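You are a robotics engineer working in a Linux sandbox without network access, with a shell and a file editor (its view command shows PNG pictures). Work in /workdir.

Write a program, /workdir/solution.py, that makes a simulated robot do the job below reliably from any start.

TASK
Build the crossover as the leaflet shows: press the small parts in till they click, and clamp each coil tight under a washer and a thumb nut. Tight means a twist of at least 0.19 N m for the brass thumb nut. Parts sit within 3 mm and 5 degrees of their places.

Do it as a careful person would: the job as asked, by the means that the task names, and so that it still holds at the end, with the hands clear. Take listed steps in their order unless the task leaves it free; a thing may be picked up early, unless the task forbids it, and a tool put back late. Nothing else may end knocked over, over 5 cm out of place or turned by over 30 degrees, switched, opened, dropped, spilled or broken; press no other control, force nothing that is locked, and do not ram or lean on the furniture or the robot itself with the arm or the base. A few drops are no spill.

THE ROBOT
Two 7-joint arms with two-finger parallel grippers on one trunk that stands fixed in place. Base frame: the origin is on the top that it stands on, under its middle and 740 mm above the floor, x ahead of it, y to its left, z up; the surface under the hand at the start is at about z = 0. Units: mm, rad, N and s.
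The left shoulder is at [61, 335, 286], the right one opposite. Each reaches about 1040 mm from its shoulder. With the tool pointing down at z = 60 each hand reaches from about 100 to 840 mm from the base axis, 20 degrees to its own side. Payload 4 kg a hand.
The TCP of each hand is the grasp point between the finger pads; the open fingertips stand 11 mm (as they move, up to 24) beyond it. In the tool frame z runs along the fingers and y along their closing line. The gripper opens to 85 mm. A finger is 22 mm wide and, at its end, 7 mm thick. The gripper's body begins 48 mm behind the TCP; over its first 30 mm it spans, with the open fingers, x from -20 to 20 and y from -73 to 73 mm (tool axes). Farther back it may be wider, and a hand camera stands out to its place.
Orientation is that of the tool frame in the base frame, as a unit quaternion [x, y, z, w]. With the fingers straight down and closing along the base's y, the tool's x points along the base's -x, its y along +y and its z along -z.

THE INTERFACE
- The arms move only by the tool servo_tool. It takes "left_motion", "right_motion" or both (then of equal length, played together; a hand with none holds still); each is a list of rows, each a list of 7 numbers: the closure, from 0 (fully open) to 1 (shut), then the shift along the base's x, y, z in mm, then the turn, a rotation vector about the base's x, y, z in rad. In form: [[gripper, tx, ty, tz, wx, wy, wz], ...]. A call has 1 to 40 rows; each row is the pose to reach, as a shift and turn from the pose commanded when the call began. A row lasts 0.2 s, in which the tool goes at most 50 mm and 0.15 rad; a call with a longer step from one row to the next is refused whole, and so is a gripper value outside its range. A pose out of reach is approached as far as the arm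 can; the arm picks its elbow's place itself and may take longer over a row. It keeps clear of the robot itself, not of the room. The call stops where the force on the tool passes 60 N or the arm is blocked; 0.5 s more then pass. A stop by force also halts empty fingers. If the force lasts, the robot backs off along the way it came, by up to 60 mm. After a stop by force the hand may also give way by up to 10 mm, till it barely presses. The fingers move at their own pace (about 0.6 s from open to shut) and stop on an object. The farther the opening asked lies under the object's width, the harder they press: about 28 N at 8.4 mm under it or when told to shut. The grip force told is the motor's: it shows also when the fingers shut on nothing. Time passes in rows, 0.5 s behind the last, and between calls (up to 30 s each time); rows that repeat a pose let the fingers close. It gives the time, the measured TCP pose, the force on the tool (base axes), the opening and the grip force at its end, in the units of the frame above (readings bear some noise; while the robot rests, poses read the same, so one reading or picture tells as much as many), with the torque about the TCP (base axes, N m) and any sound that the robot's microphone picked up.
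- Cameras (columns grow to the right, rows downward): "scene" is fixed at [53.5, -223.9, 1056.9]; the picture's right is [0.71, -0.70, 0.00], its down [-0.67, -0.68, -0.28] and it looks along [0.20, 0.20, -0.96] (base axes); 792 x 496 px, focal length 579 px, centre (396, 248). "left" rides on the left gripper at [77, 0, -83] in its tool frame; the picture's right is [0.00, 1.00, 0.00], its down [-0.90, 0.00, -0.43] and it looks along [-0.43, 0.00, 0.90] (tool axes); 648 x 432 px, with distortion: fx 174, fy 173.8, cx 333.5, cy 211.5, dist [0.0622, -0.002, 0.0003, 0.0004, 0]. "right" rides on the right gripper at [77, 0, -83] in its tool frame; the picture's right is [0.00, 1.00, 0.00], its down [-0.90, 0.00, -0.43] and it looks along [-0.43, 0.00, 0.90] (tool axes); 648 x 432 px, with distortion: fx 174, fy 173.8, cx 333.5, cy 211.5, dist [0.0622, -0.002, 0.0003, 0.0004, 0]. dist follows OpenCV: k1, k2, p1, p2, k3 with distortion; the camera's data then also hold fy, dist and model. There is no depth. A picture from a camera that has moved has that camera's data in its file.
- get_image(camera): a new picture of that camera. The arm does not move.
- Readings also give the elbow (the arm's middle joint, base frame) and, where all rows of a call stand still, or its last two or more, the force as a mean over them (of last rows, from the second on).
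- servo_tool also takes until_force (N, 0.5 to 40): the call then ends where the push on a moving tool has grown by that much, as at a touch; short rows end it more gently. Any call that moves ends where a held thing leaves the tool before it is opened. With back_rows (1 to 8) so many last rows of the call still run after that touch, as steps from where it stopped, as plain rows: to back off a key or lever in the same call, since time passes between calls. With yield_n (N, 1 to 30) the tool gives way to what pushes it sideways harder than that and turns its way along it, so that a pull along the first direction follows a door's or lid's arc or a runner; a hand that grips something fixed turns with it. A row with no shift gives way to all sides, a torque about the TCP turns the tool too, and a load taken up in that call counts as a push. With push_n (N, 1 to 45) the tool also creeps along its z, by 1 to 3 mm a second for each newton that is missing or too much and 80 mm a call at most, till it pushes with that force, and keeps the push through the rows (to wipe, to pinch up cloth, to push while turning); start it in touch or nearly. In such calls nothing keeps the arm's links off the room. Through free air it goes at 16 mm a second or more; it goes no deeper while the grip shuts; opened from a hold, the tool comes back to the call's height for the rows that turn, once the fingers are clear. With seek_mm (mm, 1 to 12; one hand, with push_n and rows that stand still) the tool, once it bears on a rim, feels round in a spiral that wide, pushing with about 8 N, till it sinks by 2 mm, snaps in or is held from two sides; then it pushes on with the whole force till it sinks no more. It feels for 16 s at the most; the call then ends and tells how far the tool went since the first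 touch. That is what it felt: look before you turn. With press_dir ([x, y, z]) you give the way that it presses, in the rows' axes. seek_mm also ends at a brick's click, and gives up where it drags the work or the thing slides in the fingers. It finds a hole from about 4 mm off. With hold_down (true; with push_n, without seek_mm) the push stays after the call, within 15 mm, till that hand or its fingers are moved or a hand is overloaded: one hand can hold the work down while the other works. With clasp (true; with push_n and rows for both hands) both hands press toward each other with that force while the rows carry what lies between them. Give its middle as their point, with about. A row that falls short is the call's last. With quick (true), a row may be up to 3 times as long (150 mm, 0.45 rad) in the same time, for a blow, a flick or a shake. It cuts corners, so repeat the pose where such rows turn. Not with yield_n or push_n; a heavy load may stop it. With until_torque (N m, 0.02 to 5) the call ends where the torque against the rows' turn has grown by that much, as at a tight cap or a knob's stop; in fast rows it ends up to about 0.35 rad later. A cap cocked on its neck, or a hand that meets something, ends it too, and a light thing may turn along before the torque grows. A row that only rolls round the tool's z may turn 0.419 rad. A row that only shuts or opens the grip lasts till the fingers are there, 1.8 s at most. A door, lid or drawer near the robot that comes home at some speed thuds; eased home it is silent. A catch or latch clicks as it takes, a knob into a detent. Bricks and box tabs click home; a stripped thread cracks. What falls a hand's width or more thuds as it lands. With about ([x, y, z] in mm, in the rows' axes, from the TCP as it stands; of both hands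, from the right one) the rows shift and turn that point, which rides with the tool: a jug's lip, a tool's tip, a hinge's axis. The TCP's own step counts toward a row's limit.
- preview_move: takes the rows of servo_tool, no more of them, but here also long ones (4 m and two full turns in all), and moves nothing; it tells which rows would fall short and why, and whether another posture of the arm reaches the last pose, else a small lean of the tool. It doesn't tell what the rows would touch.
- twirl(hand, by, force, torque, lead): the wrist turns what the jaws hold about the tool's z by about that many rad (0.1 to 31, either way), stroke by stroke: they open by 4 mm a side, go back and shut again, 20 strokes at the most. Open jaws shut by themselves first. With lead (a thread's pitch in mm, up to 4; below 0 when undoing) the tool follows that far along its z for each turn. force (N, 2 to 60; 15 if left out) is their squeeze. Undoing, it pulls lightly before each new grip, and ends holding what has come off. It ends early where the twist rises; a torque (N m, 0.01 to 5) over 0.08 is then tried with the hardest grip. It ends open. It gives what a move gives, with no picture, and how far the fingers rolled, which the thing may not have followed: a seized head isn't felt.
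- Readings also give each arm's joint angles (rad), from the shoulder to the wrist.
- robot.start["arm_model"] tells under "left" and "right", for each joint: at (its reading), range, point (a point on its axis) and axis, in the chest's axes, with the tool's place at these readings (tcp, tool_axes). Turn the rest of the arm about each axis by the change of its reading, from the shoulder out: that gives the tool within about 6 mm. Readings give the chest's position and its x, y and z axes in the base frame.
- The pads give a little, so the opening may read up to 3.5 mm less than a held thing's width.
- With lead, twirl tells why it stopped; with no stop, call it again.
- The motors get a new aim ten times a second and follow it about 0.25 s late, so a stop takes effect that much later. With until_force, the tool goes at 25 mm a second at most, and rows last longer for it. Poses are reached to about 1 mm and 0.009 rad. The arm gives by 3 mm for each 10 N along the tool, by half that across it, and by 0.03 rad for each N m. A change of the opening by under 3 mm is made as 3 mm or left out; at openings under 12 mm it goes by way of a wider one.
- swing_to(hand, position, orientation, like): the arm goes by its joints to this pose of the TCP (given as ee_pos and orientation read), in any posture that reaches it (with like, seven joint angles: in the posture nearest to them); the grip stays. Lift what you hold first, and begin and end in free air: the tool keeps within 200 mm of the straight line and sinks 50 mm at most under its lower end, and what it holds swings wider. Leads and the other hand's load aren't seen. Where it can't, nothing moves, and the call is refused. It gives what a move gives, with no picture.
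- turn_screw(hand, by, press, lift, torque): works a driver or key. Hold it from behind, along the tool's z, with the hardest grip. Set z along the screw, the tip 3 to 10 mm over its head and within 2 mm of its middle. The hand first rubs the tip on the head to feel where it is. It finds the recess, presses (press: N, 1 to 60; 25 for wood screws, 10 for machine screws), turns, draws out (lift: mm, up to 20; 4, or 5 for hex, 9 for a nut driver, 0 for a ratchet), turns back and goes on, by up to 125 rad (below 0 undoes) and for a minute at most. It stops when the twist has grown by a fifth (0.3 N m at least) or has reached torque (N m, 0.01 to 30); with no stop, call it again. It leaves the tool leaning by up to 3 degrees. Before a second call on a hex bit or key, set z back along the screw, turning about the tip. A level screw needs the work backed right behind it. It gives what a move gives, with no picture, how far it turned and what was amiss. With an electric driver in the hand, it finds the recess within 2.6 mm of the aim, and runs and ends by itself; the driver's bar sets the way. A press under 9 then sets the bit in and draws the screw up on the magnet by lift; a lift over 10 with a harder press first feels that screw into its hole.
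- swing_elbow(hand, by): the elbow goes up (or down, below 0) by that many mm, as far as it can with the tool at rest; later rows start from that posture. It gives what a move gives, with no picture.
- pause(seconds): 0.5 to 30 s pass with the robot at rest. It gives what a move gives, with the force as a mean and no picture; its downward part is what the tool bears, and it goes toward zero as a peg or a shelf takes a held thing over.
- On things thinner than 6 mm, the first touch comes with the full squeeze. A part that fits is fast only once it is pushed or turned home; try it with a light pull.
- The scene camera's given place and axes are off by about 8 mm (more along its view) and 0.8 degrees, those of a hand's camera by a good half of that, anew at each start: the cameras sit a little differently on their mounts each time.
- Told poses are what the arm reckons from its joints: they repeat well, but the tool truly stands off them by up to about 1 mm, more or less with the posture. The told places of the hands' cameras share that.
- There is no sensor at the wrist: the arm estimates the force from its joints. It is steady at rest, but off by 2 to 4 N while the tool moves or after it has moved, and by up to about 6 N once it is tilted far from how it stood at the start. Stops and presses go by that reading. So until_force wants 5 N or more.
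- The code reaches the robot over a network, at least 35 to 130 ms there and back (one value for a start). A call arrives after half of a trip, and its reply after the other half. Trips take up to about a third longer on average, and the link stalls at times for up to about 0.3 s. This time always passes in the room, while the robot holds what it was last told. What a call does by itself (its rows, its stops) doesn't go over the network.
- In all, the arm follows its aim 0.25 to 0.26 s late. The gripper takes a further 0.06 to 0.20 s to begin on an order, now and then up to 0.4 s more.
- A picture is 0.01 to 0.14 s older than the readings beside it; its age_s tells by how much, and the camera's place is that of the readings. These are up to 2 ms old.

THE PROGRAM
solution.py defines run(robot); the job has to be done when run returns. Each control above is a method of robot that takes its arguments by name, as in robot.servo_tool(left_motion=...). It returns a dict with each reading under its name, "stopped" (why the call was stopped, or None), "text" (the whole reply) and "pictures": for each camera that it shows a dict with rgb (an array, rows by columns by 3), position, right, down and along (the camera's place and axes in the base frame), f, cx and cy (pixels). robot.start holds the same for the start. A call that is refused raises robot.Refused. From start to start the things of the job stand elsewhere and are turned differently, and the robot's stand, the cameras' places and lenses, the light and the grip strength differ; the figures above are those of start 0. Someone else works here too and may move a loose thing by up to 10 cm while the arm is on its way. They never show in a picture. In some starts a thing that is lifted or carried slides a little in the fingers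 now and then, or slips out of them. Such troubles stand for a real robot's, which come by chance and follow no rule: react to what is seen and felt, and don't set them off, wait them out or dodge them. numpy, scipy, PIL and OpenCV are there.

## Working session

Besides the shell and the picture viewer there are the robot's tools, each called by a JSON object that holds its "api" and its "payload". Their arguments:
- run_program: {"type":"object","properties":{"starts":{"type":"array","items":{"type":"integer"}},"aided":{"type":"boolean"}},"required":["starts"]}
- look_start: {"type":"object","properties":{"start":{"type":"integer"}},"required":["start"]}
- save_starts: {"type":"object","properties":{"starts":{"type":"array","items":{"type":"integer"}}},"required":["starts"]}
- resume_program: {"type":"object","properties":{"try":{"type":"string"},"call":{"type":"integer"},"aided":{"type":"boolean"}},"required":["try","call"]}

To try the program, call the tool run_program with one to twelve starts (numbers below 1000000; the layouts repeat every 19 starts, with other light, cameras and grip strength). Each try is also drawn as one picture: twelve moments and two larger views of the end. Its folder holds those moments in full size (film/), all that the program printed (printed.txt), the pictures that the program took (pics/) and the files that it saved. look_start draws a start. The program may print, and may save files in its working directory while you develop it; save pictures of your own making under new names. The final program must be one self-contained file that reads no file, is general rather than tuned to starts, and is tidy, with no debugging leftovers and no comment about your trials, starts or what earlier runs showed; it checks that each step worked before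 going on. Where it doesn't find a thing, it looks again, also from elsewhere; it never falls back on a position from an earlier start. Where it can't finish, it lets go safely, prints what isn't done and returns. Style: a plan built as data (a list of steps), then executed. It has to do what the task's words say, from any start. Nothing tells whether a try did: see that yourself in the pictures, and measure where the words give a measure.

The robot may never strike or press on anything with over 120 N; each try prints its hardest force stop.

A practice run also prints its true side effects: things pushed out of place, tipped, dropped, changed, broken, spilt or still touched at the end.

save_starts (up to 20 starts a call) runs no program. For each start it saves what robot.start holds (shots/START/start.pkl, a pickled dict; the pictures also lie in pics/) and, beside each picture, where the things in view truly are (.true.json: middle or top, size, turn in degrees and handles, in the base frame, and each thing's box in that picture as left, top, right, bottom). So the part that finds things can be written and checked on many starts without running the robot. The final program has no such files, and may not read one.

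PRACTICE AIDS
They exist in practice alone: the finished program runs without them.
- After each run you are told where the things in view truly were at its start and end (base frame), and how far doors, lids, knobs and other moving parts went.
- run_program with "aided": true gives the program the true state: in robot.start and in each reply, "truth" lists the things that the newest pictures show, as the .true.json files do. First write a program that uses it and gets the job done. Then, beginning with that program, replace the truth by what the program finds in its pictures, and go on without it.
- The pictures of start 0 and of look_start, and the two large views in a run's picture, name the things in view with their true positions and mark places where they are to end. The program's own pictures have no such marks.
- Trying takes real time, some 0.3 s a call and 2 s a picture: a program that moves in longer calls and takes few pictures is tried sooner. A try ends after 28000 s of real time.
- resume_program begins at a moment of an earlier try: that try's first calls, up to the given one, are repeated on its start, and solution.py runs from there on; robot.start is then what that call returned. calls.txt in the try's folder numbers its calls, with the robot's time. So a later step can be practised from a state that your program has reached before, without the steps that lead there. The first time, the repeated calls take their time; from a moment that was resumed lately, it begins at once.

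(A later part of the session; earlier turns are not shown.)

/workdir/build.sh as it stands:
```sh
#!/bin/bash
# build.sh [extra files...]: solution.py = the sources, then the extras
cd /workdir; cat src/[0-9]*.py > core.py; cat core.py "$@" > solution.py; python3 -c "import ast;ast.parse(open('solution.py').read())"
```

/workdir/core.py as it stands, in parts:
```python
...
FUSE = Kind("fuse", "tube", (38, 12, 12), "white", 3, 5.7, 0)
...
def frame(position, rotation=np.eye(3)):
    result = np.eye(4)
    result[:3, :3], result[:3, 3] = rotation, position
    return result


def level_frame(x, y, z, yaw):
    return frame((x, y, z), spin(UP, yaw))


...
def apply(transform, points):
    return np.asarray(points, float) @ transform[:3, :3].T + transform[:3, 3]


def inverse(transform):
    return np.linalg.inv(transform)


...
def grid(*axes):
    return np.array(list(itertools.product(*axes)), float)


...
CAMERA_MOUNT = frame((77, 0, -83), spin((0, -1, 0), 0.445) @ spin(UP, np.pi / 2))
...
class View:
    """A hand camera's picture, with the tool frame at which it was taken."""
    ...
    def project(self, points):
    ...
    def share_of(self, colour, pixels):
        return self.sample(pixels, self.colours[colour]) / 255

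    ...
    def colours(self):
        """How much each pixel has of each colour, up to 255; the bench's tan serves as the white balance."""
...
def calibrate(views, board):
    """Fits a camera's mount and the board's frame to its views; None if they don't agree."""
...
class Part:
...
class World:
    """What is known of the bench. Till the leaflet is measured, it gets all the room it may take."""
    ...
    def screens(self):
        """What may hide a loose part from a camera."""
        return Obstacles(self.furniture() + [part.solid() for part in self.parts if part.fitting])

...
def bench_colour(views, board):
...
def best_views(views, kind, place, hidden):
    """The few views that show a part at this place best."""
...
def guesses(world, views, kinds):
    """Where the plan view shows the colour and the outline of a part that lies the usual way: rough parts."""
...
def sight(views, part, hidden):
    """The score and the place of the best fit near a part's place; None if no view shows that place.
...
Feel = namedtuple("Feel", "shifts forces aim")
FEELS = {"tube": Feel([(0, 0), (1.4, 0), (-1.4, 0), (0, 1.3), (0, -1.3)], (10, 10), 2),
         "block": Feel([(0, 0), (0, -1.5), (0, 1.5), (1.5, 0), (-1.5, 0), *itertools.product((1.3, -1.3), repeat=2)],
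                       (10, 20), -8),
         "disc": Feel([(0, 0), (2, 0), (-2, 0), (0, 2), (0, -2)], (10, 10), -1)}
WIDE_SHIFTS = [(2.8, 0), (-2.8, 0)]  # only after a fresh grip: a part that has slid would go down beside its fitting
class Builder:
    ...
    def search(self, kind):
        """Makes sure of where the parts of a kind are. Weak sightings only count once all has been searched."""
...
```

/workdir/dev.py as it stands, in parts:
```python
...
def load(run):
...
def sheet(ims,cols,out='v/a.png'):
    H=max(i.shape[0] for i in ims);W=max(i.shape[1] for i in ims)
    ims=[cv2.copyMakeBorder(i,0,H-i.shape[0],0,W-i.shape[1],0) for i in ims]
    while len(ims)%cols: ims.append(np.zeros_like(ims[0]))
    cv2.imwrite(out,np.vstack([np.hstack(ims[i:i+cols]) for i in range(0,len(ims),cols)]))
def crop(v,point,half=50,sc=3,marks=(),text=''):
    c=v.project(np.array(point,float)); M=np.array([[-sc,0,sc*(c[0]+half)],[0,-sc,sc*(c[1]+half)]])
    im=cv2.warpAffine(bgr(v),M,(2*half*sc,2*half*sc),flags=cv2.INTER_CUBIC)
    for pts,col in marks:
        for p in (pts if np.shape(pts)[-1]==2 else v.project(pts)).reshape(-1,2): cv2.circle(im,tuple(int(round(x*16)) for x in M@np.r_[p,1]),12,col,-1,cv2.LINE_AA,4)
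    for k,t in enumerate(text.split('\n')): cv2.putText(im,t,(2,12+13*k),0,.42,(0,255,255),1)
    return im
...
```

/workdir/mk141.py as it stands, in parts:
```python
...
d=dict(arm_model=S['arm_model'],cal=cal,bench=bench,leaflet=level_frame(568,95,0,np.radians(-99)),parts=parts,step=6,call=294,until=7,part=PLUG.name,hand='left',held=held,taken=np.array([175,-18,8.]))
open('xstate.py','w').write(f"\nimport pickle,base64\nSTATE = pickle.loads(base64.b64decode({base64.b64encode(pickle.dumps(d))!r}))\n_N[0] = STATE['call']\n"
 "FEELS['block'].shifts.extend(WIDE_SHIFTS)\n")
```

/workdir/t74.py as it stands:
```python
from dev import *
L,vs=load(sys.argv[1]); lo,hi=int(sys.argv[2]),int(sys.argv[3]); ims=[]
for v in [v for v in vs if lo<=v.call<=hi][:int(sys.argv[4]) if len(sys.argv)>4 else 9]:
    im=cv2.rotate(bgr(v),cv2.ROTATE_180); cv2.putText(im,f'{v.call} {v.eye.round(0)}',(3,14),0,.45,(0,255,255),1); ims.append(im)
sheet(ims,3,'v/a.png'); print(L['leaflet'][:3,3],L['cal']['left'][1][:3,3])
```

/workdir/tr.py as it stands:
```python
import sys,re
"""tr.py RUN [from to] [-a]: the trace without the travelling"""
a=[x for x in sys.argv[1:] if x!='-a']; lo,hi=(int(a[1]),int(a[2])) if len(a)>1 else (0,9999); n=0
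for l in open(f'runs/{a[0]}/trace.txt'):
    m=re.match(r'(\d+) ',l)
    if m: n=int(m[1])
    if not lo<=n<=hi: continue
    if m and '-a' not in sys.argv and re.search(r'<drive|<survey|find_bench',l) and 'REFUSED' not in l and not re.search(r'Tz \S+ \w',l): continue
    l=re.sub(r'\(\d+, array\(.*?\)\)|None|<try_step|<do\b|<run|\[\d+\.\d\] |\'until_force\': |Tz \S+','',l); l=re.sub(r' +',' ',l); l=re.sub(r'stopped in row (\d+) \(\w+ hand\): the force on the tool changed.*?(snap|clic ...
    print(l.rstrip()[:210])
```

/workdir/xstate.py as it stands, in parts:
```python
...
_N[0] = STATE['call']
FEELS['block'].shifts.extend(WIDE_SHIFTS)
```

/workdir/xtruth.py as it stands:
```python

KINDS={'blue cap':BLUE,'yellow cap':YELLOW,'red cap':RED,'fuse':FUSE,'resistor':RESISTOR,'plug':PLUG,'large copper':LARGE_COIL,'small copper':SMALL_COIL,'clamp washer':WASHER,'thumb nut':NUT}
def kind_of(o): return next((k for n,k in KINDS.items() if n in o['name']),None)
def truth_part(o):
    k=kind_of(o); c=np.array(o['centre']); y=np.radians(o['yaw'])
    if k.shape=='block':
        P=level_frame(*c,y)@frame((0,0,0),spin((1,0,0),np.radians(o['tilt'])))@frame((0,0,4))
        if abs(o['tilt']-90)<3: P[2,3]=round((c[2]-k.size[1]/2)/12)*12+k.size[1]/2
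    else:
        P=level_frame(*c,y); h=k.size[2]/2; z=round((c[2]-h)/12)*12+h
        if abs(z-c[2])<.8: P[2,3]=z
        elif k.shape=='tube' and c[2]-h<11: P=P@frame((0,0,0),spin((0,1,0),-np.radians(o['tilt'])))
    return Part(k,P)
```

```bash
cd /workdir; ./build.sh; cut -c1-260 runs/047_start141/trace.txt; cat runs/047_start141/printed.txt; ls runs/047_start141/pics | tail -6; grep -A3 "^294 " runs/047_start141/calls.txt
```

```text
295 612.9 [2.0] l go<drive<carry<over_seat (2, array([ 1.  ,  0.  ,  0.  , 43.68,  0.  ,  0.  ,  0.  ]))  -> [292.2   99.7  101.1   -3.14   0.65  -0.  ] j7 0.1 w 26.7 F [0.0, -0.3, -0.5] Tz -0.03   
296 615.7 [2.9] l swing<drive<carry<over_seat None  -> [293.9   99.2  100.6    3.14   0.65   0.  ] j7 -0.3 w 26.7 F [-0.3, 0.7, -0.1] Tz 0.1   
297 616.9 [2.3] l go<drive<carry<over_seat (3, array([  1.  ,   0.  ,   0.  , -44.05,   0.  ,   0.  ,   0.  ]))  -> [294.1   99.9   56.3    3.14   0.66   0.  ] j7 -0.3 w 26.7 F [-0.5, -0.6, 1.6] Tz 0.02   
    CARRIED terminal plug [0. 0. 0.] None
299 618.0 [1.4] l go<over_seat<feel_in (1, array([ 1.,  0.,  0., -3.,  0.,  0.,  0.]))  -> [294.2   99.7   53.4    3.14   0.65   0.  ] j7 -0.3 w 26.7 F [0.5, 0.5, 2.5] Tz 0.1   
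    GOAL terminal plug [294.04, 99.38, 41.58, -3.14, 0.65, 0.0]
300 619.5 [2.3] l feel_to<feel_in<press_in (8, array([  1.,   0.,   0., -20.,   0.,   0.,   0.])) {'until_force': 10} -> [294.7   99.7   51.2   -3.14   0.65   0.  ] j7 -0.3 w 26.7 F [-0.3, -0.3, 1.2] Tz 0.11 stopped in row 4 (left hand): the force on the tool 
301 621.3 [3.6] l feel_to<feel_in<press_in (8, array([  1.  ,   0.  ,   0.  , -17.62,  -0.  ,  -0.  ,   0.  ])) {'until_force': 20} -> [294.9   99.7   51.     3.14   0.66   0.  ] j7 -0.3 w 26.7 F [-0.1, -0.2, 1.6] Tz 0.07 stopped in row 5 (left hand): the forc
302 622.1 [1.7] l go<feel_in<press_in (1, array([ 1.  , -0.86,  1.18,  2.5 , -0.  , -0.01,  0.  ]))  -> [293.4  101.    53.3   -3.13   0.64   0.01] j7 -0.3 w 26.7 F [-0.8, -1.8, -0.6] Tz -0.24   
303 623.5 [2.7] l feel_to<feel_in<press_in (8, array([  1.  ,   0.  ,   0.  , -19.92,   0.  ,   0.  ,   0.  ])) {'until_force': 10} -> [293.5  100.7   51.4   -3.14   0.65   0.01] j7 -0.3 w 26.7 F [-1.0, -1.2, 0.0] Tz -0.03 stopped in row 4 (left hand): the for
304 625.2 [2.7] l feel_to<feel_in<press_in (8, array([  1.  ,   0.  ,   0.  , -17.82,   0.  ,   0.  ,  -0.  ])) {'until_force': 20} -> [293.5  100.5   51.4   -3.13   0.65   0.  ] j7 -0.3 w 26.7 F [-1.2, -1.5, -0.7] Tz -0.15 stopped in row 5 (left hand): the fo
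305 626.1 [1.7] l go<feel_in<press_in (1, array([ 1.  ,  0.55, -2.62,  2.5 , -0.  ,  0.  , -0.  ]))  -> [293.3   97.9   53.1   -3.14   0.65   0.01] j7 -0.3 w 26.7 F [-0.7, -0.3, -0.4] Tz 0.06   
306 627.5 [2.5] l feel_to<feel_in<press_in (9, array([  1.  ,   0.  ,   0.  , -20.32,   0.  ,   0.  ,   0.  ])) {'until_force': 10} -> [293.5   98.    50.9   -3.14   0.65   0.01] j7 -0.3 w 26.7 F [-0.7, -0.1, 0.5] Tz -0.02 stopped in row 4 (left hand): the for
307 629.1 [2.3] l feel_to<feel_in<press_in (7, array([  1.  ,   0.  ,   0.  , -17.32,   0.01,  -0.  ,  -0.  ])) {'until_force': 20} -> [293.4   97.8   50.9   -3.14   0.65   0.  ] j7 -0.3 w 26.7 F [0.7, -0.2, 0.4] Tz 0.12 stopped in row 5 (left hand): the force
308 629.9 [1.5] l go<feel_in<press_in (1, array([ 1.  , -0.86,  1.57,  2.5 , -0.  , -0.  , -0.  ]))  -> [293.6   99.4   53.4   -3.14   0.65   0.  ] j7 -0.3 w 26.7 F [0.3, -1.2, -0.7] Tz 0.07   
309 631.3 [2.1] l feel_to<feel_in<press_in (8, array([  1.  ,   0.  ,   0.  , -19.82,   0.  ,   0.  ,   0.  ])) {'until_force': 10} -> [293.4   99.4   51.    -3.14   0.66   0.  ] j7 -0.3 w 26.7 F [1.5, -0.6, 1.9] Tz -0.06 stopped in row 4 (left hand): the forc
310 632.9 [3.1] l feel_to<feel_in<press_in (7, array([  1.  ,   0.  ,   0.  , -17.42,  -0.  ,  -0.  ,  -0.  ])) {'until_force': 20} -> [293.5   99.2   51.1   -3.14   0.65   0.  ] j7 -0.3 w 26.7 F [1.6, -1.2, 2.1] Tz -0.1 stopped in row 5 (left hand): the force
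311 633.7 [1.5] l go<feel_in<press_in (1, array([ 1.  ,  2.04,  0.18,  2.5 , -0.  , -0.  ,  0.  ]))  -> [294.1   99.4   53.3   -3.14   0.64   0.01] j7 -0.3 w 26.7 F [0.7, -0.5, -1.0] Tz 0.04   
312 634.5 [1.4] l go<feel_in<press_in (1, array([ 1.  ,  1.44, -0.02,  0.3 ,  0.01,  0.01,  0.  ]))  -> [295.9   99.3   53.1   -3.14   0.65   0.  ] j7 -0.3 w 26.7 F [0.4, 0.2, -0.2] Tz 0.08   
313 636.2 [2.8] l feel_to<feel_in<press_in (9, array([  1.  ,   0.  ,   0.  , -20.02,   0.  ,   0.  ,   0.  ])) {'until_force': 10} -> [296.5   99.5   48.4   -3.14   0.65   0.  ] j7 -0.3 w 26.7 F [-0.4, 0.1, 0.7] Tz 0.16 stopped in row 5 (left hand): the force
314 638.2 [4.1] l feel_to<feel_in<press_in (6, array([  1.  ,   0.  ,   0.  , -14.82,  -0.  ,  -0.  ,   0.  ])) {'until_force': 20} -> [297.    99.8   43.1   -3.14   0.65   0.  ] j7 -0.3 w 26.7 F [1.2, 0.5, 3.4] Tz -0.04 stopped in row 6 (left hand): the force
315 639.2 [1.4] l set_opening<let_go<press_in (1, array([0.58, 0.  , 0.  , 0.  , 0.  , 0.  , 0.  ]))  -> [296.    99.8   43.    -3.14   0.65   0.  ] j7 -0.3 w 36.0 F [0.1, -0.4, 2.3] Tz 0.01   
316 641.0 [1.4] l rise<free_hands<stand_clear (6, array([ 0.58, -1.  ,  0.  , 61.9 , -0.  ,  0.  , -0.  ]))  -> [295.6  100.2  105.3   -3.14   0.65   0.  ] j7 -0.3 w 36.0 F [0.3, 0.0, -0.6] Tz -0.06   
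317 643.6 [1.7] l swing<drive<park<stand_clear None  -> [436.7  359.7  207.2   -2.71   0.32   0.08] j7 -0.2 w 36.0 F [-0.5, -1.2, 0.7] Tz 0.05   
318 646.1 [1.9] l swing<drive<park<stand_clear None  -> [309.3  643.3  334.5   -2.24  -0.     0.  ] j7 0.0 w 36.0 F [0.8, 0.3, 0.9] Tz 0.24   
real 52 s; sim 646.1
337_left.json
337_left.png
341_left.json
341_left.png
294 611.8 s get_image
295 612.9 s servo_tool
296 615.7 s swing_to
297 616.9 s servo_tool
```

```bash
cd /workdir; cat > t96.py <<'EOF'
import glob,re,numpy as np
P=lambda k:np.array(re.search(r'-> \[(.*?)\]',k)[1].split(),float)
E=[];R=[];S=[]
for f in sorted(glob.glob('runs/04[0147]_start*/trace.txt')):
    L=open(f).read().split('\n')
    for i,l in enumerate(L):
        m=re.match(r'\s+GOAL (.*) \[(.*)\]',l)
        if m and ' go<over_seat' in L[i-1]:
            g=np.array(m[2].split(','),float); e=P(L[i-1])[:2]-g[:2]; E.append(np.linalg.norm(e))
            if m[1] in('resistor','terminal plug'):
                n=0
                for k in L[i+1:]:
                    if 'press_in' not in k: break
                    n+=' go<feel_in' in k
                S.append((np.linalg.norm(e),n>0))
        if (' go<feel_in' in l or ' go<over_seat' in l) and l.split()[4]==(L[i-1].split()+['']*5)[4]:
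            c=np.array(re.search(r'array\(\[(.*?)\]',l)[1].split(','),float)[1:4]; d=P(l)[:3]-P(L[i-1])[:3]; R.append((np.linalg.norm(c),np.linalg.norm(c-d)))
print('xy error at hover',len(E),np.percentile(E,[10,50,75,90,99]).round(2)); R=np.array(R); print('repeats',len(R),np.percentile(R[:,1],[10,50,75,90]).round(2))
S=np.array(S)
for a,b in((0,.4),(.4,.7),(.7,2)): k=(S[:,0]>=a)&(S[:,0]<b); print(a,b,k.sum(),S[k,1].mean().round(2))
EOF
python3 t96.py
python3 - <<'EOF'
s=open('xstate.py').read().replace("FEELS['block'].shifts.extend(WIDE_SHIFTS)\n","""STATE['until'] = 8
_fi0, _ONCE = Builder.feel_in, [1]
def _fi1(self, hand, step):
    old = FEELS['block']
    if _ONCE: FEELS['block'] = Feel([(0, 0), (2.8, 0), (3.8, 0), (4.8, 0), (5.8, 0)], (10, 20), -8); _ONCE.pop()
    try: return _fi0(self, hand, step)
    finally: FEELS['block'] = old
Builder.feel_in = _fi1
""")
open('xstate.py','w').write(s)
EOF
./build.sh xtruth.py xlog.py xspy.py xstate.py xres.py
```

```text
xy error at hover 355 [0.12 0.3  0.43 0.54 0.71]
repeats 6 [0.44 0.65 0.85 0.92]
0 0.4 84 0.23
0.4 0.7 22 0.09
0.7 2 0 nan
/workdir/t96.py:20: RuntimeWarning: Mean of empty slice.
  for a,b in((0,.4),(.4,.7),(.7,2)): k=(S[:,0]>=a)&(S[:,0]<b); print(a,b,k.sum(),S[k,1].mean().round(2))
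numpy/_core/_methods.py:144: RuntimeWarning: invalid value encountered in scalar divide
  ret = ret.dtype.type(ret / rcount)
```

{"api": "resume_program", "payload": {"try": "045_start141", "call": 294}}

```text
start 141: the program ran to its end; ended at 827 s after 113 calls; force stops 0; side effects: none; picture: runs/048_start141/film.png
truly, at the start (base frame, mm): large copper coil middle [94.0, 65.0, 13.0], turned -164.0 degrees; nylon clamp washer middle [223.0, 174.0, 4.0], turned -174.0 degrees; small copper coil middle [249.0, 340.0, 10.0], turned -86.0 degrees; nylon clamp washer middle [195.0, 39.0, 4.0], turned 41.0 degrees; brass thumb nut middle [319.0, 405.0, 8.0], turned 159.0 degrees; brass thumb nut middle [166.0, 196.0, 8.0], turned -149.0 degrees; red capacitor middle [408.0, -388.0, 13.0], turned -2.0 degrees; yellow capacitor middle [209.0, -354.0, 10.0], turned 88.0 degrees; blue capacitor middle [496.0, -309.0, 8.0], turned -114.0 degrees; cartridge fuse middle [233.0, 17.0, 6.0], turned 51.0 degrees; ceramic resistor middle [179.0, -148.0, 7.0], turned -99.0 degrees; ceramic resistor middle [477.0, -169.0, 7.0], turned 149.0 degrees; terminal plug middle [117.0, -4.0, 8.0], turned -143.0 degrees; terminal plug middle [255.0, -363.0, 8.0], turned -105.0 degrees; leaflet middle [568.0, 95.0, 133.0], turned -99.0 degrees; spine board middle [340.0, -436.0, 50.0], turned 0.0 degrees
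truly, at the end (base frame, mm): large copper coil middle [94.0, 65.0, 13.0], turned -164.0 degrees; nylon clamp washer middle [223.0, 174.0, 4.0], turned -174.0 degrees; small copper coil middle [249.0, 340.0, 10.0], turned -86.0 degrees; nylon clamp washer middle [195.0, 39.0, 4.0], turned 41.0 degrees; brass thumb nut middle [319.0, 405.0, 8.0], turned 159.0 degrees; brass thumb nut middle [166.0, 196.0, 8.0], turned -149.0 degrees; red capacitor middle [398.0, 19.0, 29.0], turned 90.0 degrees; yellow capacitor middle [352.0, 20.0, 26.0], turned 90.0 degrees; blue capacitor middle [311.0, 20.0, 24.0], turned 90.0 degrees; cartridge fuse middle [283.0, -63.0, 22.0], turned 90.0 degrees; ceramic resistor middle [319.0, 99.0, 24.0], turned -90.0 degrees; ceramic resistor middle [329.0, -63.0, 24.0], turned 90.0 degrees; terminal plug middle [276.0, 99.0, 26.0], turned 90.0 degrees; terminal plug middle [274.0, 19.0, 26.0], turned -90.0 degrees; deflector board middle [290.0, -544.0, 50.0], turned 0.0 degrees; long divider middle [340.0, -508.0, 50.0], turned 0.0 degrees
Trouble the part has fallen off its fitting
real 233 s; sim 827.1
```

```bash
cd /workdir; ./build.sh; python3 tr.py 048_start141 295 375 | cut -c1-200; python3 t74.py 048_start141 315 345 4
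```

```text
 CARRIED terminal plug [0. 0. 0.]
299 618.0 l go<over_seat<feel_in -> [294.2 99.6 53. -3.14 0.65 0.01] j7 -0.3 w 26.7 F [0.8, 1.3, 2.9]
 GOAL terminal plug [294.04, 99.38, 41.58, -3.14, 0.65, 0.0]
300 619.6 l feel_to<feel_in {10} -> [294.4 99.4 51.1 -3.14 0.65 0. ] j7 -0.3 w 26.7 F [-0.1, 0.3, 1.9] TOUCH
301 621.3 l feel_to<feel_in {20} -> [294.7 99.2 50.9 3.14 0.66 0. ] j7 -0.3 w 26.7 F [0.0, 0.1, 1.3] TOUCH
302 622.1 l go<feel_in<press_in -> [290.6 98.9 53.1 -3.13 0.64 0.01] j7 -0.3 w 26.7 F [-0.3, -1.4, -0.4]
303 623.5 l feel_to<feel_in {10} -> [290.8 99.1 51.2 -3.14 0.65 0.01] j7 -0.3 w 26.7 F [-0.7, -1.2, 0.2] TOUCH
304 625.2 l feel_to<feel_in {20} -> [291.2 99.1 51. -3.14 0.65 0. ] j7 -0.3 w 26.7 F [-0.5, -0.8, 0.5] TOUCH
305 626.0 l go<feel_in<press_in -> [290. 99.9 53.2 3.14 0.64 0. ] j7 -0.3 w 26.7 F [-0.4, -0.7, -0.6]
306 628.0 l feel_to<feel_in {10} -> [289.5 99.8 43.3 3.14 0.64 0. ] j7 -0.3 w 26.7 F [0.6, -0.3, 1.5] TOUCH
307 629.6 l feel_to<feel_in {20} -> [289.8 99.7 43.2 -3.14 0.65 -0. ] j7 -0.3 w 26.7 F [-0.3, 0.0, -0.1] TOUCH
308 630.6 l set_opening<let_go<press_in -> [289.7 99.8 43.1 -3.14 0.65 -0. ] j7 -0.3 w 36.0 F [-0.2, -0.2, -0.1]
309 631.8 l rise<press_in -> [289.6 100. 75. 3.14 0.65 0. ] j7 -0.3 w 36.0 F [0.4, -0.3, -1.5]
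310 633.6 l go<fingertips_click<press_in -> [272.7 100.1 86.7 -3.14 -0. 0. ] j7 -0.7 w 0.0 F [0.2, 0.1, -0.3]
311 634.5 l go<fingertips_click<press_in -> [273.1 100.5 74.1 -3.14 -0. 0. ] j7 -0.7 w 0.0 F [-0.5, 0.5, 1.8]
312 638.5 l feel_to<fingertips_click<press_in {24} -> [272.9 100.1 48.8 -3.14 -0. 0. ] j7 -0.7 w 0.0 F [0.2, 0.3, 2.5]
TROUBLE the part has fallen off its fitting
-- 6 terminal plug t=638 view 1 call 312
313 640.1 l rise<free_hands -> [272.3 100.5 104.6 -3.14 -0.01 0.01] j7 -0.7 w 0.0 F [0.5, -1.9, -0.1]
315 644.0 l set_opening<look_over<look_round<searches -> [204.8 99.6 104.4 -3.14 -0.1 -0. ] j7 -1.3 w 85.3 F [2.7, 0.5, 0.7]
 UPDATE 5 2.9s 163MB [] {'terminal plug': 1}
 LEADS terminal plug [[-80.0, -132.0, 8.0]] 1s
 INSPECT terminal plug 5 1.27 [ -80. -132. 8.] [ 0. 1. -0.] 4s
 pick left at [209. 100. 8.] yaw/tilt [-0.01 0. ] w 27 gap 7.0 rank 4.9 rest [211. -20.]
 UPDATE 1 0.9s 192MB []
340 691.7 l go<pick<make_move -> [209.1 99.2 53.6 0. -0. 0. ] j7 2.2 w 41.6 F [-1.1, 0.0, 1.6]
341 693.9 l feel_to<pick {10} -> [209.3 99.7 25.5 0. -0. 0. ] j7 2.2 w 41.2 F [-0.4, 0.3, 1.4]
342 695.1 l set_opening<grips<pick -> [209.3 99.7 25.4 0. -0. 0. ] j7 2.2 w 26.7 F [-0.5, 0.2, 1.5]
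343 696.3 l rise<pick<make_move -> [209.4 99.5 61.3 0. -0. 0. ] j7 2.2 w 26.7 F [-1.5, 0.6, -1.5]
348 716.6 l feel_to<lay_down<make_move {8} -> [211.3 -20.4 25.5 -1.57 -0.01 0. ] j7 -2.7 w 26.7 F [-1.0, -0.3, 3.7]
349 717.6 l set_opening<let_go<lay_down<make_move -> [211.4 -20.4 24.3 -1.57 -0.01 0. ] j7 -2.7 w 36.0 F [-0.3, -0.2, 2.0]
350 718.8 l rise<lay_down<make_move -> [211.4 -20.4 60.4 -1.57 -0. 0. ] j7 -2.7 w 36.0 F [0.1, 0.6, -0.8]
351 720.2 l rise<free_hands -> [211.2 -20.7 104.8 -1.57 -0. 0. ] j7 -2.7 w 36.0 F [-0.2, -2.0, -0.6]
 pick left at [211. -20. 8.] yaw/tilt [-1.57 -0.92] w 27 gap 7.0 rank 4.1 rest
 UPDATE 1 1.0s 192MB []
356 728.4 l go<pick<make_move -> [211.7 -32.8 53. -1.57 -0.92 0. ] j7 -2.8 w 40.7 F [-0.5, 3.4, 0.6]
357 730.4 l feel_to<pick {10} -> [211.7 -32.9 24.9 -1.57 -0.92 0. ] j7 -2.9 w 40.7 F [1.9, 3.3, 0.5]
358 731.6 l set_opening<grips<pick -> [211.7 -32.8 24.9 -1.57 -0.92 0. ] j7 -2.9 w 26.7 F [2.1, 3.4, 0.3]
359 733.0 l rise<pick<make_move -> [211.4 -33.1 61.7 -1.57 -0.92 0. ] j7 -2.8 w 26.7 F [1.7, 2.6, -2.6]
 CARRIED terminal plug [0. 0. 0.]
364 745.9 l go<over_seat<feel_in -> [294.8 99.6 54.1 3.14 0.65 0. ] j7 -0.3 w 26.7 F [0.9, -0.3, 0.6]
 GOAL terminal plug [294.7, 99.74, 42.65, 3.14, 0.65, 0.0]
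365 747.6 l feel_to<feel_in {10} -> [293.8 99.7 48.7 3.14 0.65 0. ] j7 -0.3 w 26.7 F [-0.5, -2.0, 1.4] TOUCH
366 749.8 l feel_to<feel_in {20} -> [294. 99.5 42.4 3.14 0.65 0. ] j7 -0.3 w 26.7 F [-2.5, -2.1, 2.3] TOUCH snap {'stopped in row 6 (left hand)': "the force on the tool changed by as much as was asked
367 750.8 l set_opening<let_go<press_in<make_move -> [294.9 99.5 42.3 3.14 0.65 0. ] j7 -0.3 w 36.0 F [-3.2, -0.4, 0.7]
-- 7 terminal plug t=751 view 14 call 367
368 752.6 l rise<free_hands -> [295.7 100. 105. 3.14 0.65 0. ] j7 -0.3 w 36.0 F [-0.3, -1.9, -2.5]
 pick left at [ 255. -363. 8.] yaw/tilt [-1.83 0.3 ] w 26 gap 7.0 rank 1.6 rest [ 171. -300.]
 UPDATE 1 0.7s 192MB ['terminal plug']
373 763.8 l go<pick<make_move -> [ 255.5 -360.9 56.4 -1.83 0.3 0. ] j7 -2.4 w 40.0 F [-0.1, -0.6, 1.1]
374 765.8 l feel_to<pick {10} -> [ 255.4 -360.6 27.5 -1.83 0.3 -0. ] j7 -2.4 w 40.0 F [0.6, -1.6, 2.0]
375 766.8 l set_opening<grips<pick -> [ 255.4 -360.6 27.7 -1.83 0.3 -0. ] j7 -2.4 w 26.0 F [0.4, -1.7, 2.0]Traceback (most recent call last):
  File "/workdir/t74.py", line 2, in <module>
    L,vs=load(sys.argv[1]); lo,hi=int(sys.argv[2]),int(sys.argv[3]); ims=[]
         ~~~~^^^^^^^^^^^^^
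  File "/workdir/dev.py", line 16, in load
    b=bench_colour([v for v in vs if v.hand==h and v.caller=='calibrate_hand'] or [v for v in vs if v.hand==h],L['cal'][h][1])
  File "/workdir/core.py", line 918, in bench_colour
    samples = np.vstack(samples) + 1
              ~~~~~~~~~^^^^^^^^^
    return _nx.concatenate(arrs, 0, dtype=dtype, casting=casting)
           ~~~~~~~~~~~~~~~^^^^^^^^^^^^^^^^^^^^^^^^^^^^^^^^^^^^^^^
ValueError: need at least one array to concatenate
```

View /workdir/v/a.png

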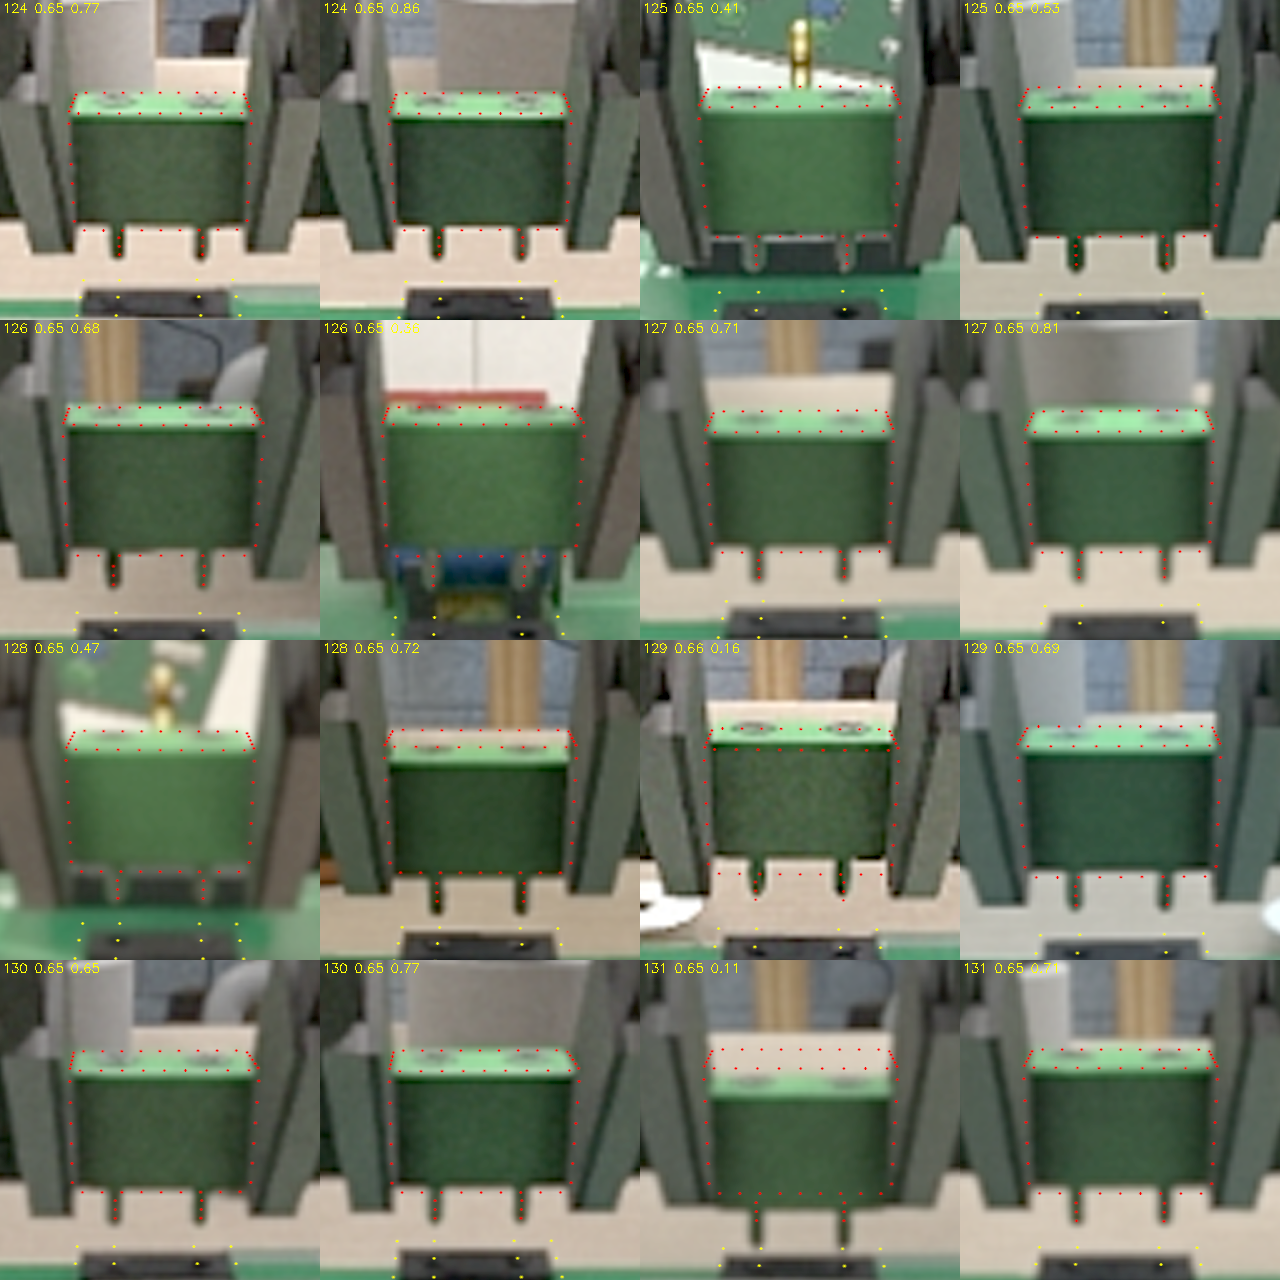

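```bash
cd /workdir; python3 - <<'EOF'
import re
for r in (146,144):
    L=[l.split() for l in open(f'runs/045_start{r}/calls.txt')]
    s=''.join({'servo_tool':'.','get_image':'I','swing_to':'s','twirl':'T'}.get(l[-1],'?') for l in L)
    for i in range(0,len(s),100): print(r,i+1,s[i:i+100])
EOF
ls runs/045_start146/pics | grep png | tr '\n' ' '; echo;  ls runs/045_start144/pics | grep png | tr '\n' ' '
```

```text
146 1 ...I.IssIsIsIsIsIsIssssIsIsIsIsIsIsIssIsIsIssssIssIsIsIssIsIsIsIssssIsIsIsI.s.I.....s.I............s
146 101 .I.....s.I........ss.sssss.I.....s......s.I.....s.I...........s.I.....s......s.I.....ss.I.......s.I.
146 201 ....ss.....ss.ssI............I.........ssss.IsIsIsIssss.IsIsIsIssssIsIsIsIsIsIsIsIsIsIsIsIsIsIssssIs
146 301 IsIsIsIssssIsIsIsIsIsIsIsIsIsssssIssIsIssIssIsIsIsIsIsIsIs.sss.I.....ss.I...........ssssIsIsIsIsI.s.
146 401 I.....ss.....ss.ss.I.....s.I......ss.ss.I.....s.....ss.ss.I.....ss.I.......s.I.....s.I.....s.I.....s
146 501 .I....ss.ss.I.....s.I....ss.s.I.....ss.I.....s.I.....s.I.....T.T.T............s.sss.I.....sss.I.....
146 601 T.T.T............ss
144 1 ...I.IssIsIsIsIsIsIssssIsIsIsIsIsIsIsIsIsIssIsssssIssIsIsI.s.I.....s.I............s.I.....s.I.......
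144 101 ..ss.ss.I.....ss.I............sss.I.....sss.I.........ss.ss.I.....s......s.I.....s.I......s.I.....s.
144 201 .....s.I.....s.I.........ss.ss.I.ss.ss.I..s.I.....s.....ss.ss.I.....ssI......ssss.ss.I.....ss......s
144 301 .I.....s.I.....ss.sss.I.....s.I....ss.s.I.....ss.I.....s.I.....s.I....ss.sss.I.....sssss.IsIssss.Iss
144 401 sssIsIsssssIss.sss.I.....s.....ss.sss.I.....s.I....ss.s.I.....s.I.....T.T.T............s.ss.I.....s.
144 501 I.....T.T.T............ss
000_left.png 000_right.png 000_scene.png 004_left.png 007_right.png 011_left.png 014_left.png 016_left.png 019_left.png 021_left.png 024_left.png 031_right.png 034_right.png 036_right.png 039_right.png 041_right.png 044_right.png 047_right.png 051_right.png 053_right.png 055_right.png 062_left.png 067_left.png 069_left.png 072_left.png 076_left.png 079_left.png 081_left.png 084_left.png 090_right.png 092_right.png 095_right.png 097_right.png 102_right.png 111_right.png 128_right.png 137_right.png 157_left.png 174_left.png 182_left.png 198_left.png 214_left.png 224_left.png 235_left.png 255_right.png 269_right.png 285_left.png 287_left.png 290_left.png 292_left.png 298_right.png 300_right.png 302_right.png 305_right.png 310_left.png 312_left.png 314_left.png 317_left.png 319_left.png 321_left.png 323_left.png 325_left.png 327_left.png 329_left.png 331_left.png 333_left.png 335_left.png 337_left.png 343_left.png 345_left.png 347_left.png 349_left.png 351_left.png 356_right.png 359_right.png 361_right.png 363_right.png 365_right.png 367_right.png 369_right.png 371_right.png 373_right.png 380_left.png 383_left.png 385_left.png 388_left.png 392_right.png 394_right.png 396_right.png 398_right.png 400_right.png 402_right.png 405_right.png 412_left.png 421_left.png 438_right.png 440_right.png 442_right.png 444_right.png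 446_right.png 451_right.png 471_left.png 479_left.png 492_right.png 511_left.png 521_left.png 531_left.png 539_left.png 547_left.png 556_left.png 567_right.png 575_right.png 586_left.png 595_left.png 603_left.png 611_left.png 643_right.png 653_right.png 
000_left.png 000_right.png 000_scene.png 005_left.png 007_right.png 011_left.png 014_left.png 016_left.png 019_left.png 021_left.png 024_left.png 031_right.png 034_right.png 036_right.png 039_right.png 041_right.png 044_right.png 047_right.png 050_right.png 052_right.png 054_right.png 058_right.png 066_left.png 070_left.png 072_left.png 074_left.png 079_left.png 089_left.png 106_left.png 116_left.png 134_right.png 144_right.png 163_right.png 174_right.png 192_left.png 209_left.png 218_left.png 227_left.png 243_left.png 252_left.png 270_right.png 279_left.png 285_left.png 304_right.png 312_right.png 328_left.png 345_left.png 354_left.png 367_right.png 376_right.png 386_left.png 395_left.png 404_left.png 412_left.png 425_right.png 437_left.png 439_left.png 446_right.png 452_left.png 454_left.png 461_right.png 469_left.png 489_right.png 497_right.png 508_left.png 516_left.png 547_right.png 555_right.png 
```

View /workdir/runs/045_start146/film.png

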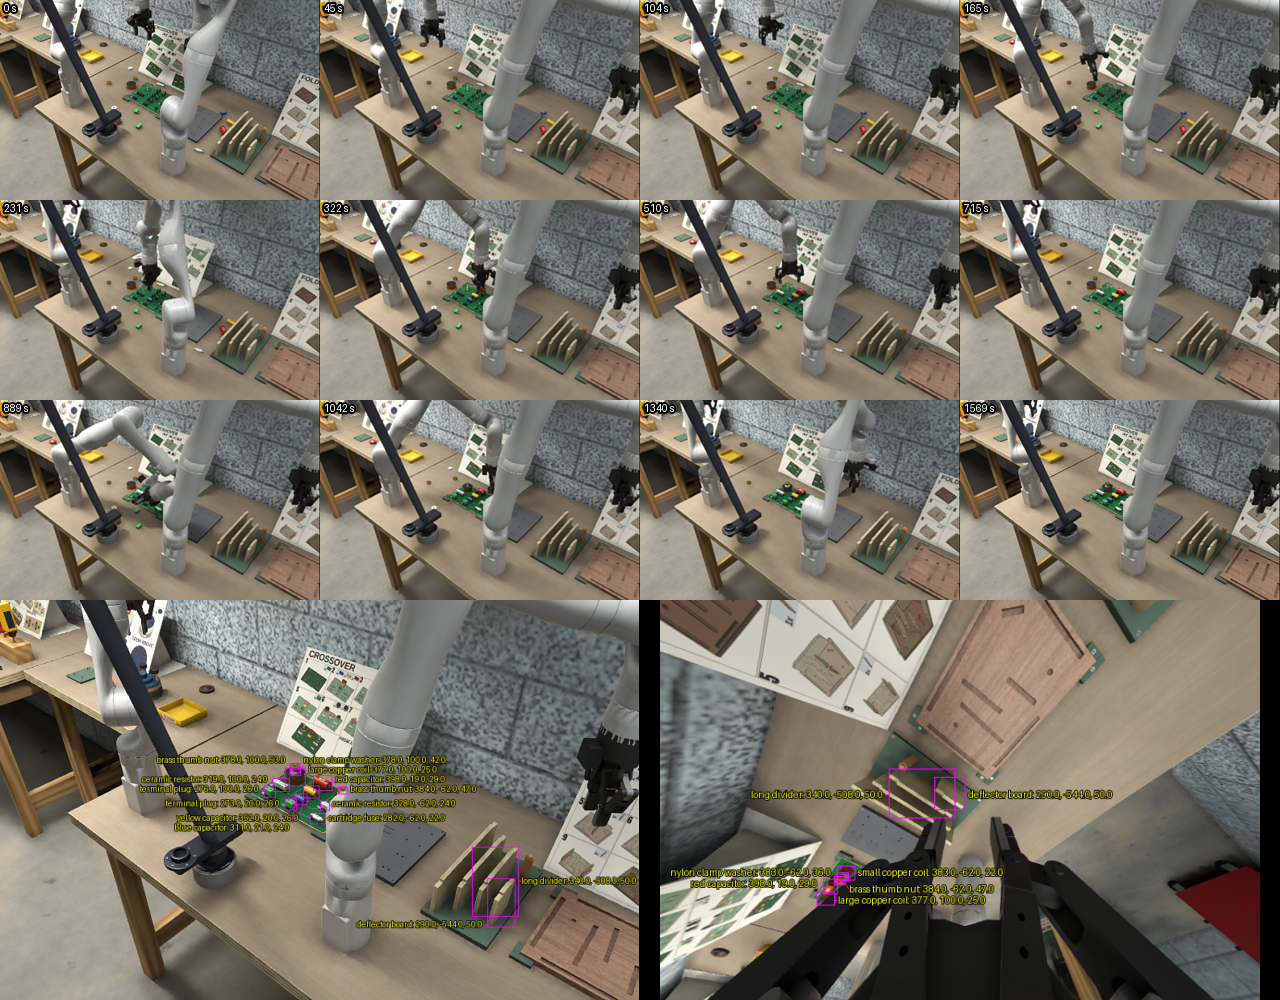

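```bash
cd /workdir; cat > t97.py <<'EOF'
from dev import *
def loader(run,board):
    R=f'runs/{run}/pics/'; names=sorted(os.path.basename(f)[:-4] for f in glob.glob(R+'*.png') if not os.path.basename(f).startswith('000'))
    def vw(name,opening=85,mount=CAMERA_MOUNT,bench=None):
        d=json.load(open(R+name+'.json')); d['rgb']=cv2.imread(R+name+'.png')[...,::-1]
        rot=Rotation.from_matrix(np.array([d[k] for k in ('right','down','along')]).T).as_matrix()
        T=frame(d['position'],rot)@inverse(CAMERA_MOUNT); v=View(d,T[:3,3],opening,mount,bench); v.name=name; return v
    cal={};bench={}
    for h,ns in (('left',names[2:8]),('right',names[8:14])):
        V=[vw(n) for n in ns]; cal[h]=calibrate(V,board); bench[h]=bench_colour(V,cal[h][1]); print(h,cal[h][1][:3,3],bench[h])
    return cal,{int(n[:3]):vw(n,85,cal[n[4:]][0],bench[n[4:]]) for n in names}
if __name__=='__main__':
    cal,V=loader('045_start146',level_frame(340,20,0,-np.pi/2)); w=World(cal['left'][1]); w.leaflet,w.leaflet_half=level_frame(594,79,0,-np.pi/2),216
    P=level_frame(194,-362,6,np.radians(-74)); ims=[]
    for n,v in V.items():
        if n<413 and best_views([v],FUSE,P,w.screens()):
            s=sight([v],Part(FUSE,P),w.screens()); g=[p for p in guesses(w,[v],[FUSE]) if np.linalg.norm(p.middle-P[:3,3])<20]
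            print(v.name,v.eye,f'{s[0]:.2f}',len(g),'white',v.share_of('white',v.project(apply(P,grid(range(-16,17,2),(-3,0,3),[3])))[None]).mean().round(2))
            c=crop(v,P[:3,3],40,3,[],v.name); rgb=v.rgb; v.rgb=np.dstack([v.colours['white']]*3); ims+=[c,crop(v,P[:3,3],40,3)]; v.rgb=rgb
    sheet(ims[:24],6)
EOF
python3 t97.py
```

```text
left [340.09  20.86  -0.75] [163.46 147.   122.85]
right [339.5   19.9    0.18] [198.81 167.   134.61]
007_right [ 259.42 -148.34  426.92] 0.43 1 white 0.86
051_right [ 330.9  -258.94  251.62] 0.42 1 white 0.85
174_left [ 241.31 -176.28  152.01] 0.39 1 white 0.71
392_right [ 155.36 -428.47  261.71] 0.59 1 white 0.9
394_right [ 386.26 -439.07  261.72] 0.39 1 white 0.88
398_right [ 191.26 -362.18  225.72] 0.63 1 white 0.86
400_right [ 260.86 -361.98  196.32] 0.51 1 white 0.82
402_right [ 190.76 -291.48  196.41] 0.55 1 white 0.84
405_right [ 191.76 -432.58  287.02] 0.57 1 white 0.88
412_left [ 216.22 -429.23  146.2 ] 0.56 1 white 0.82
```

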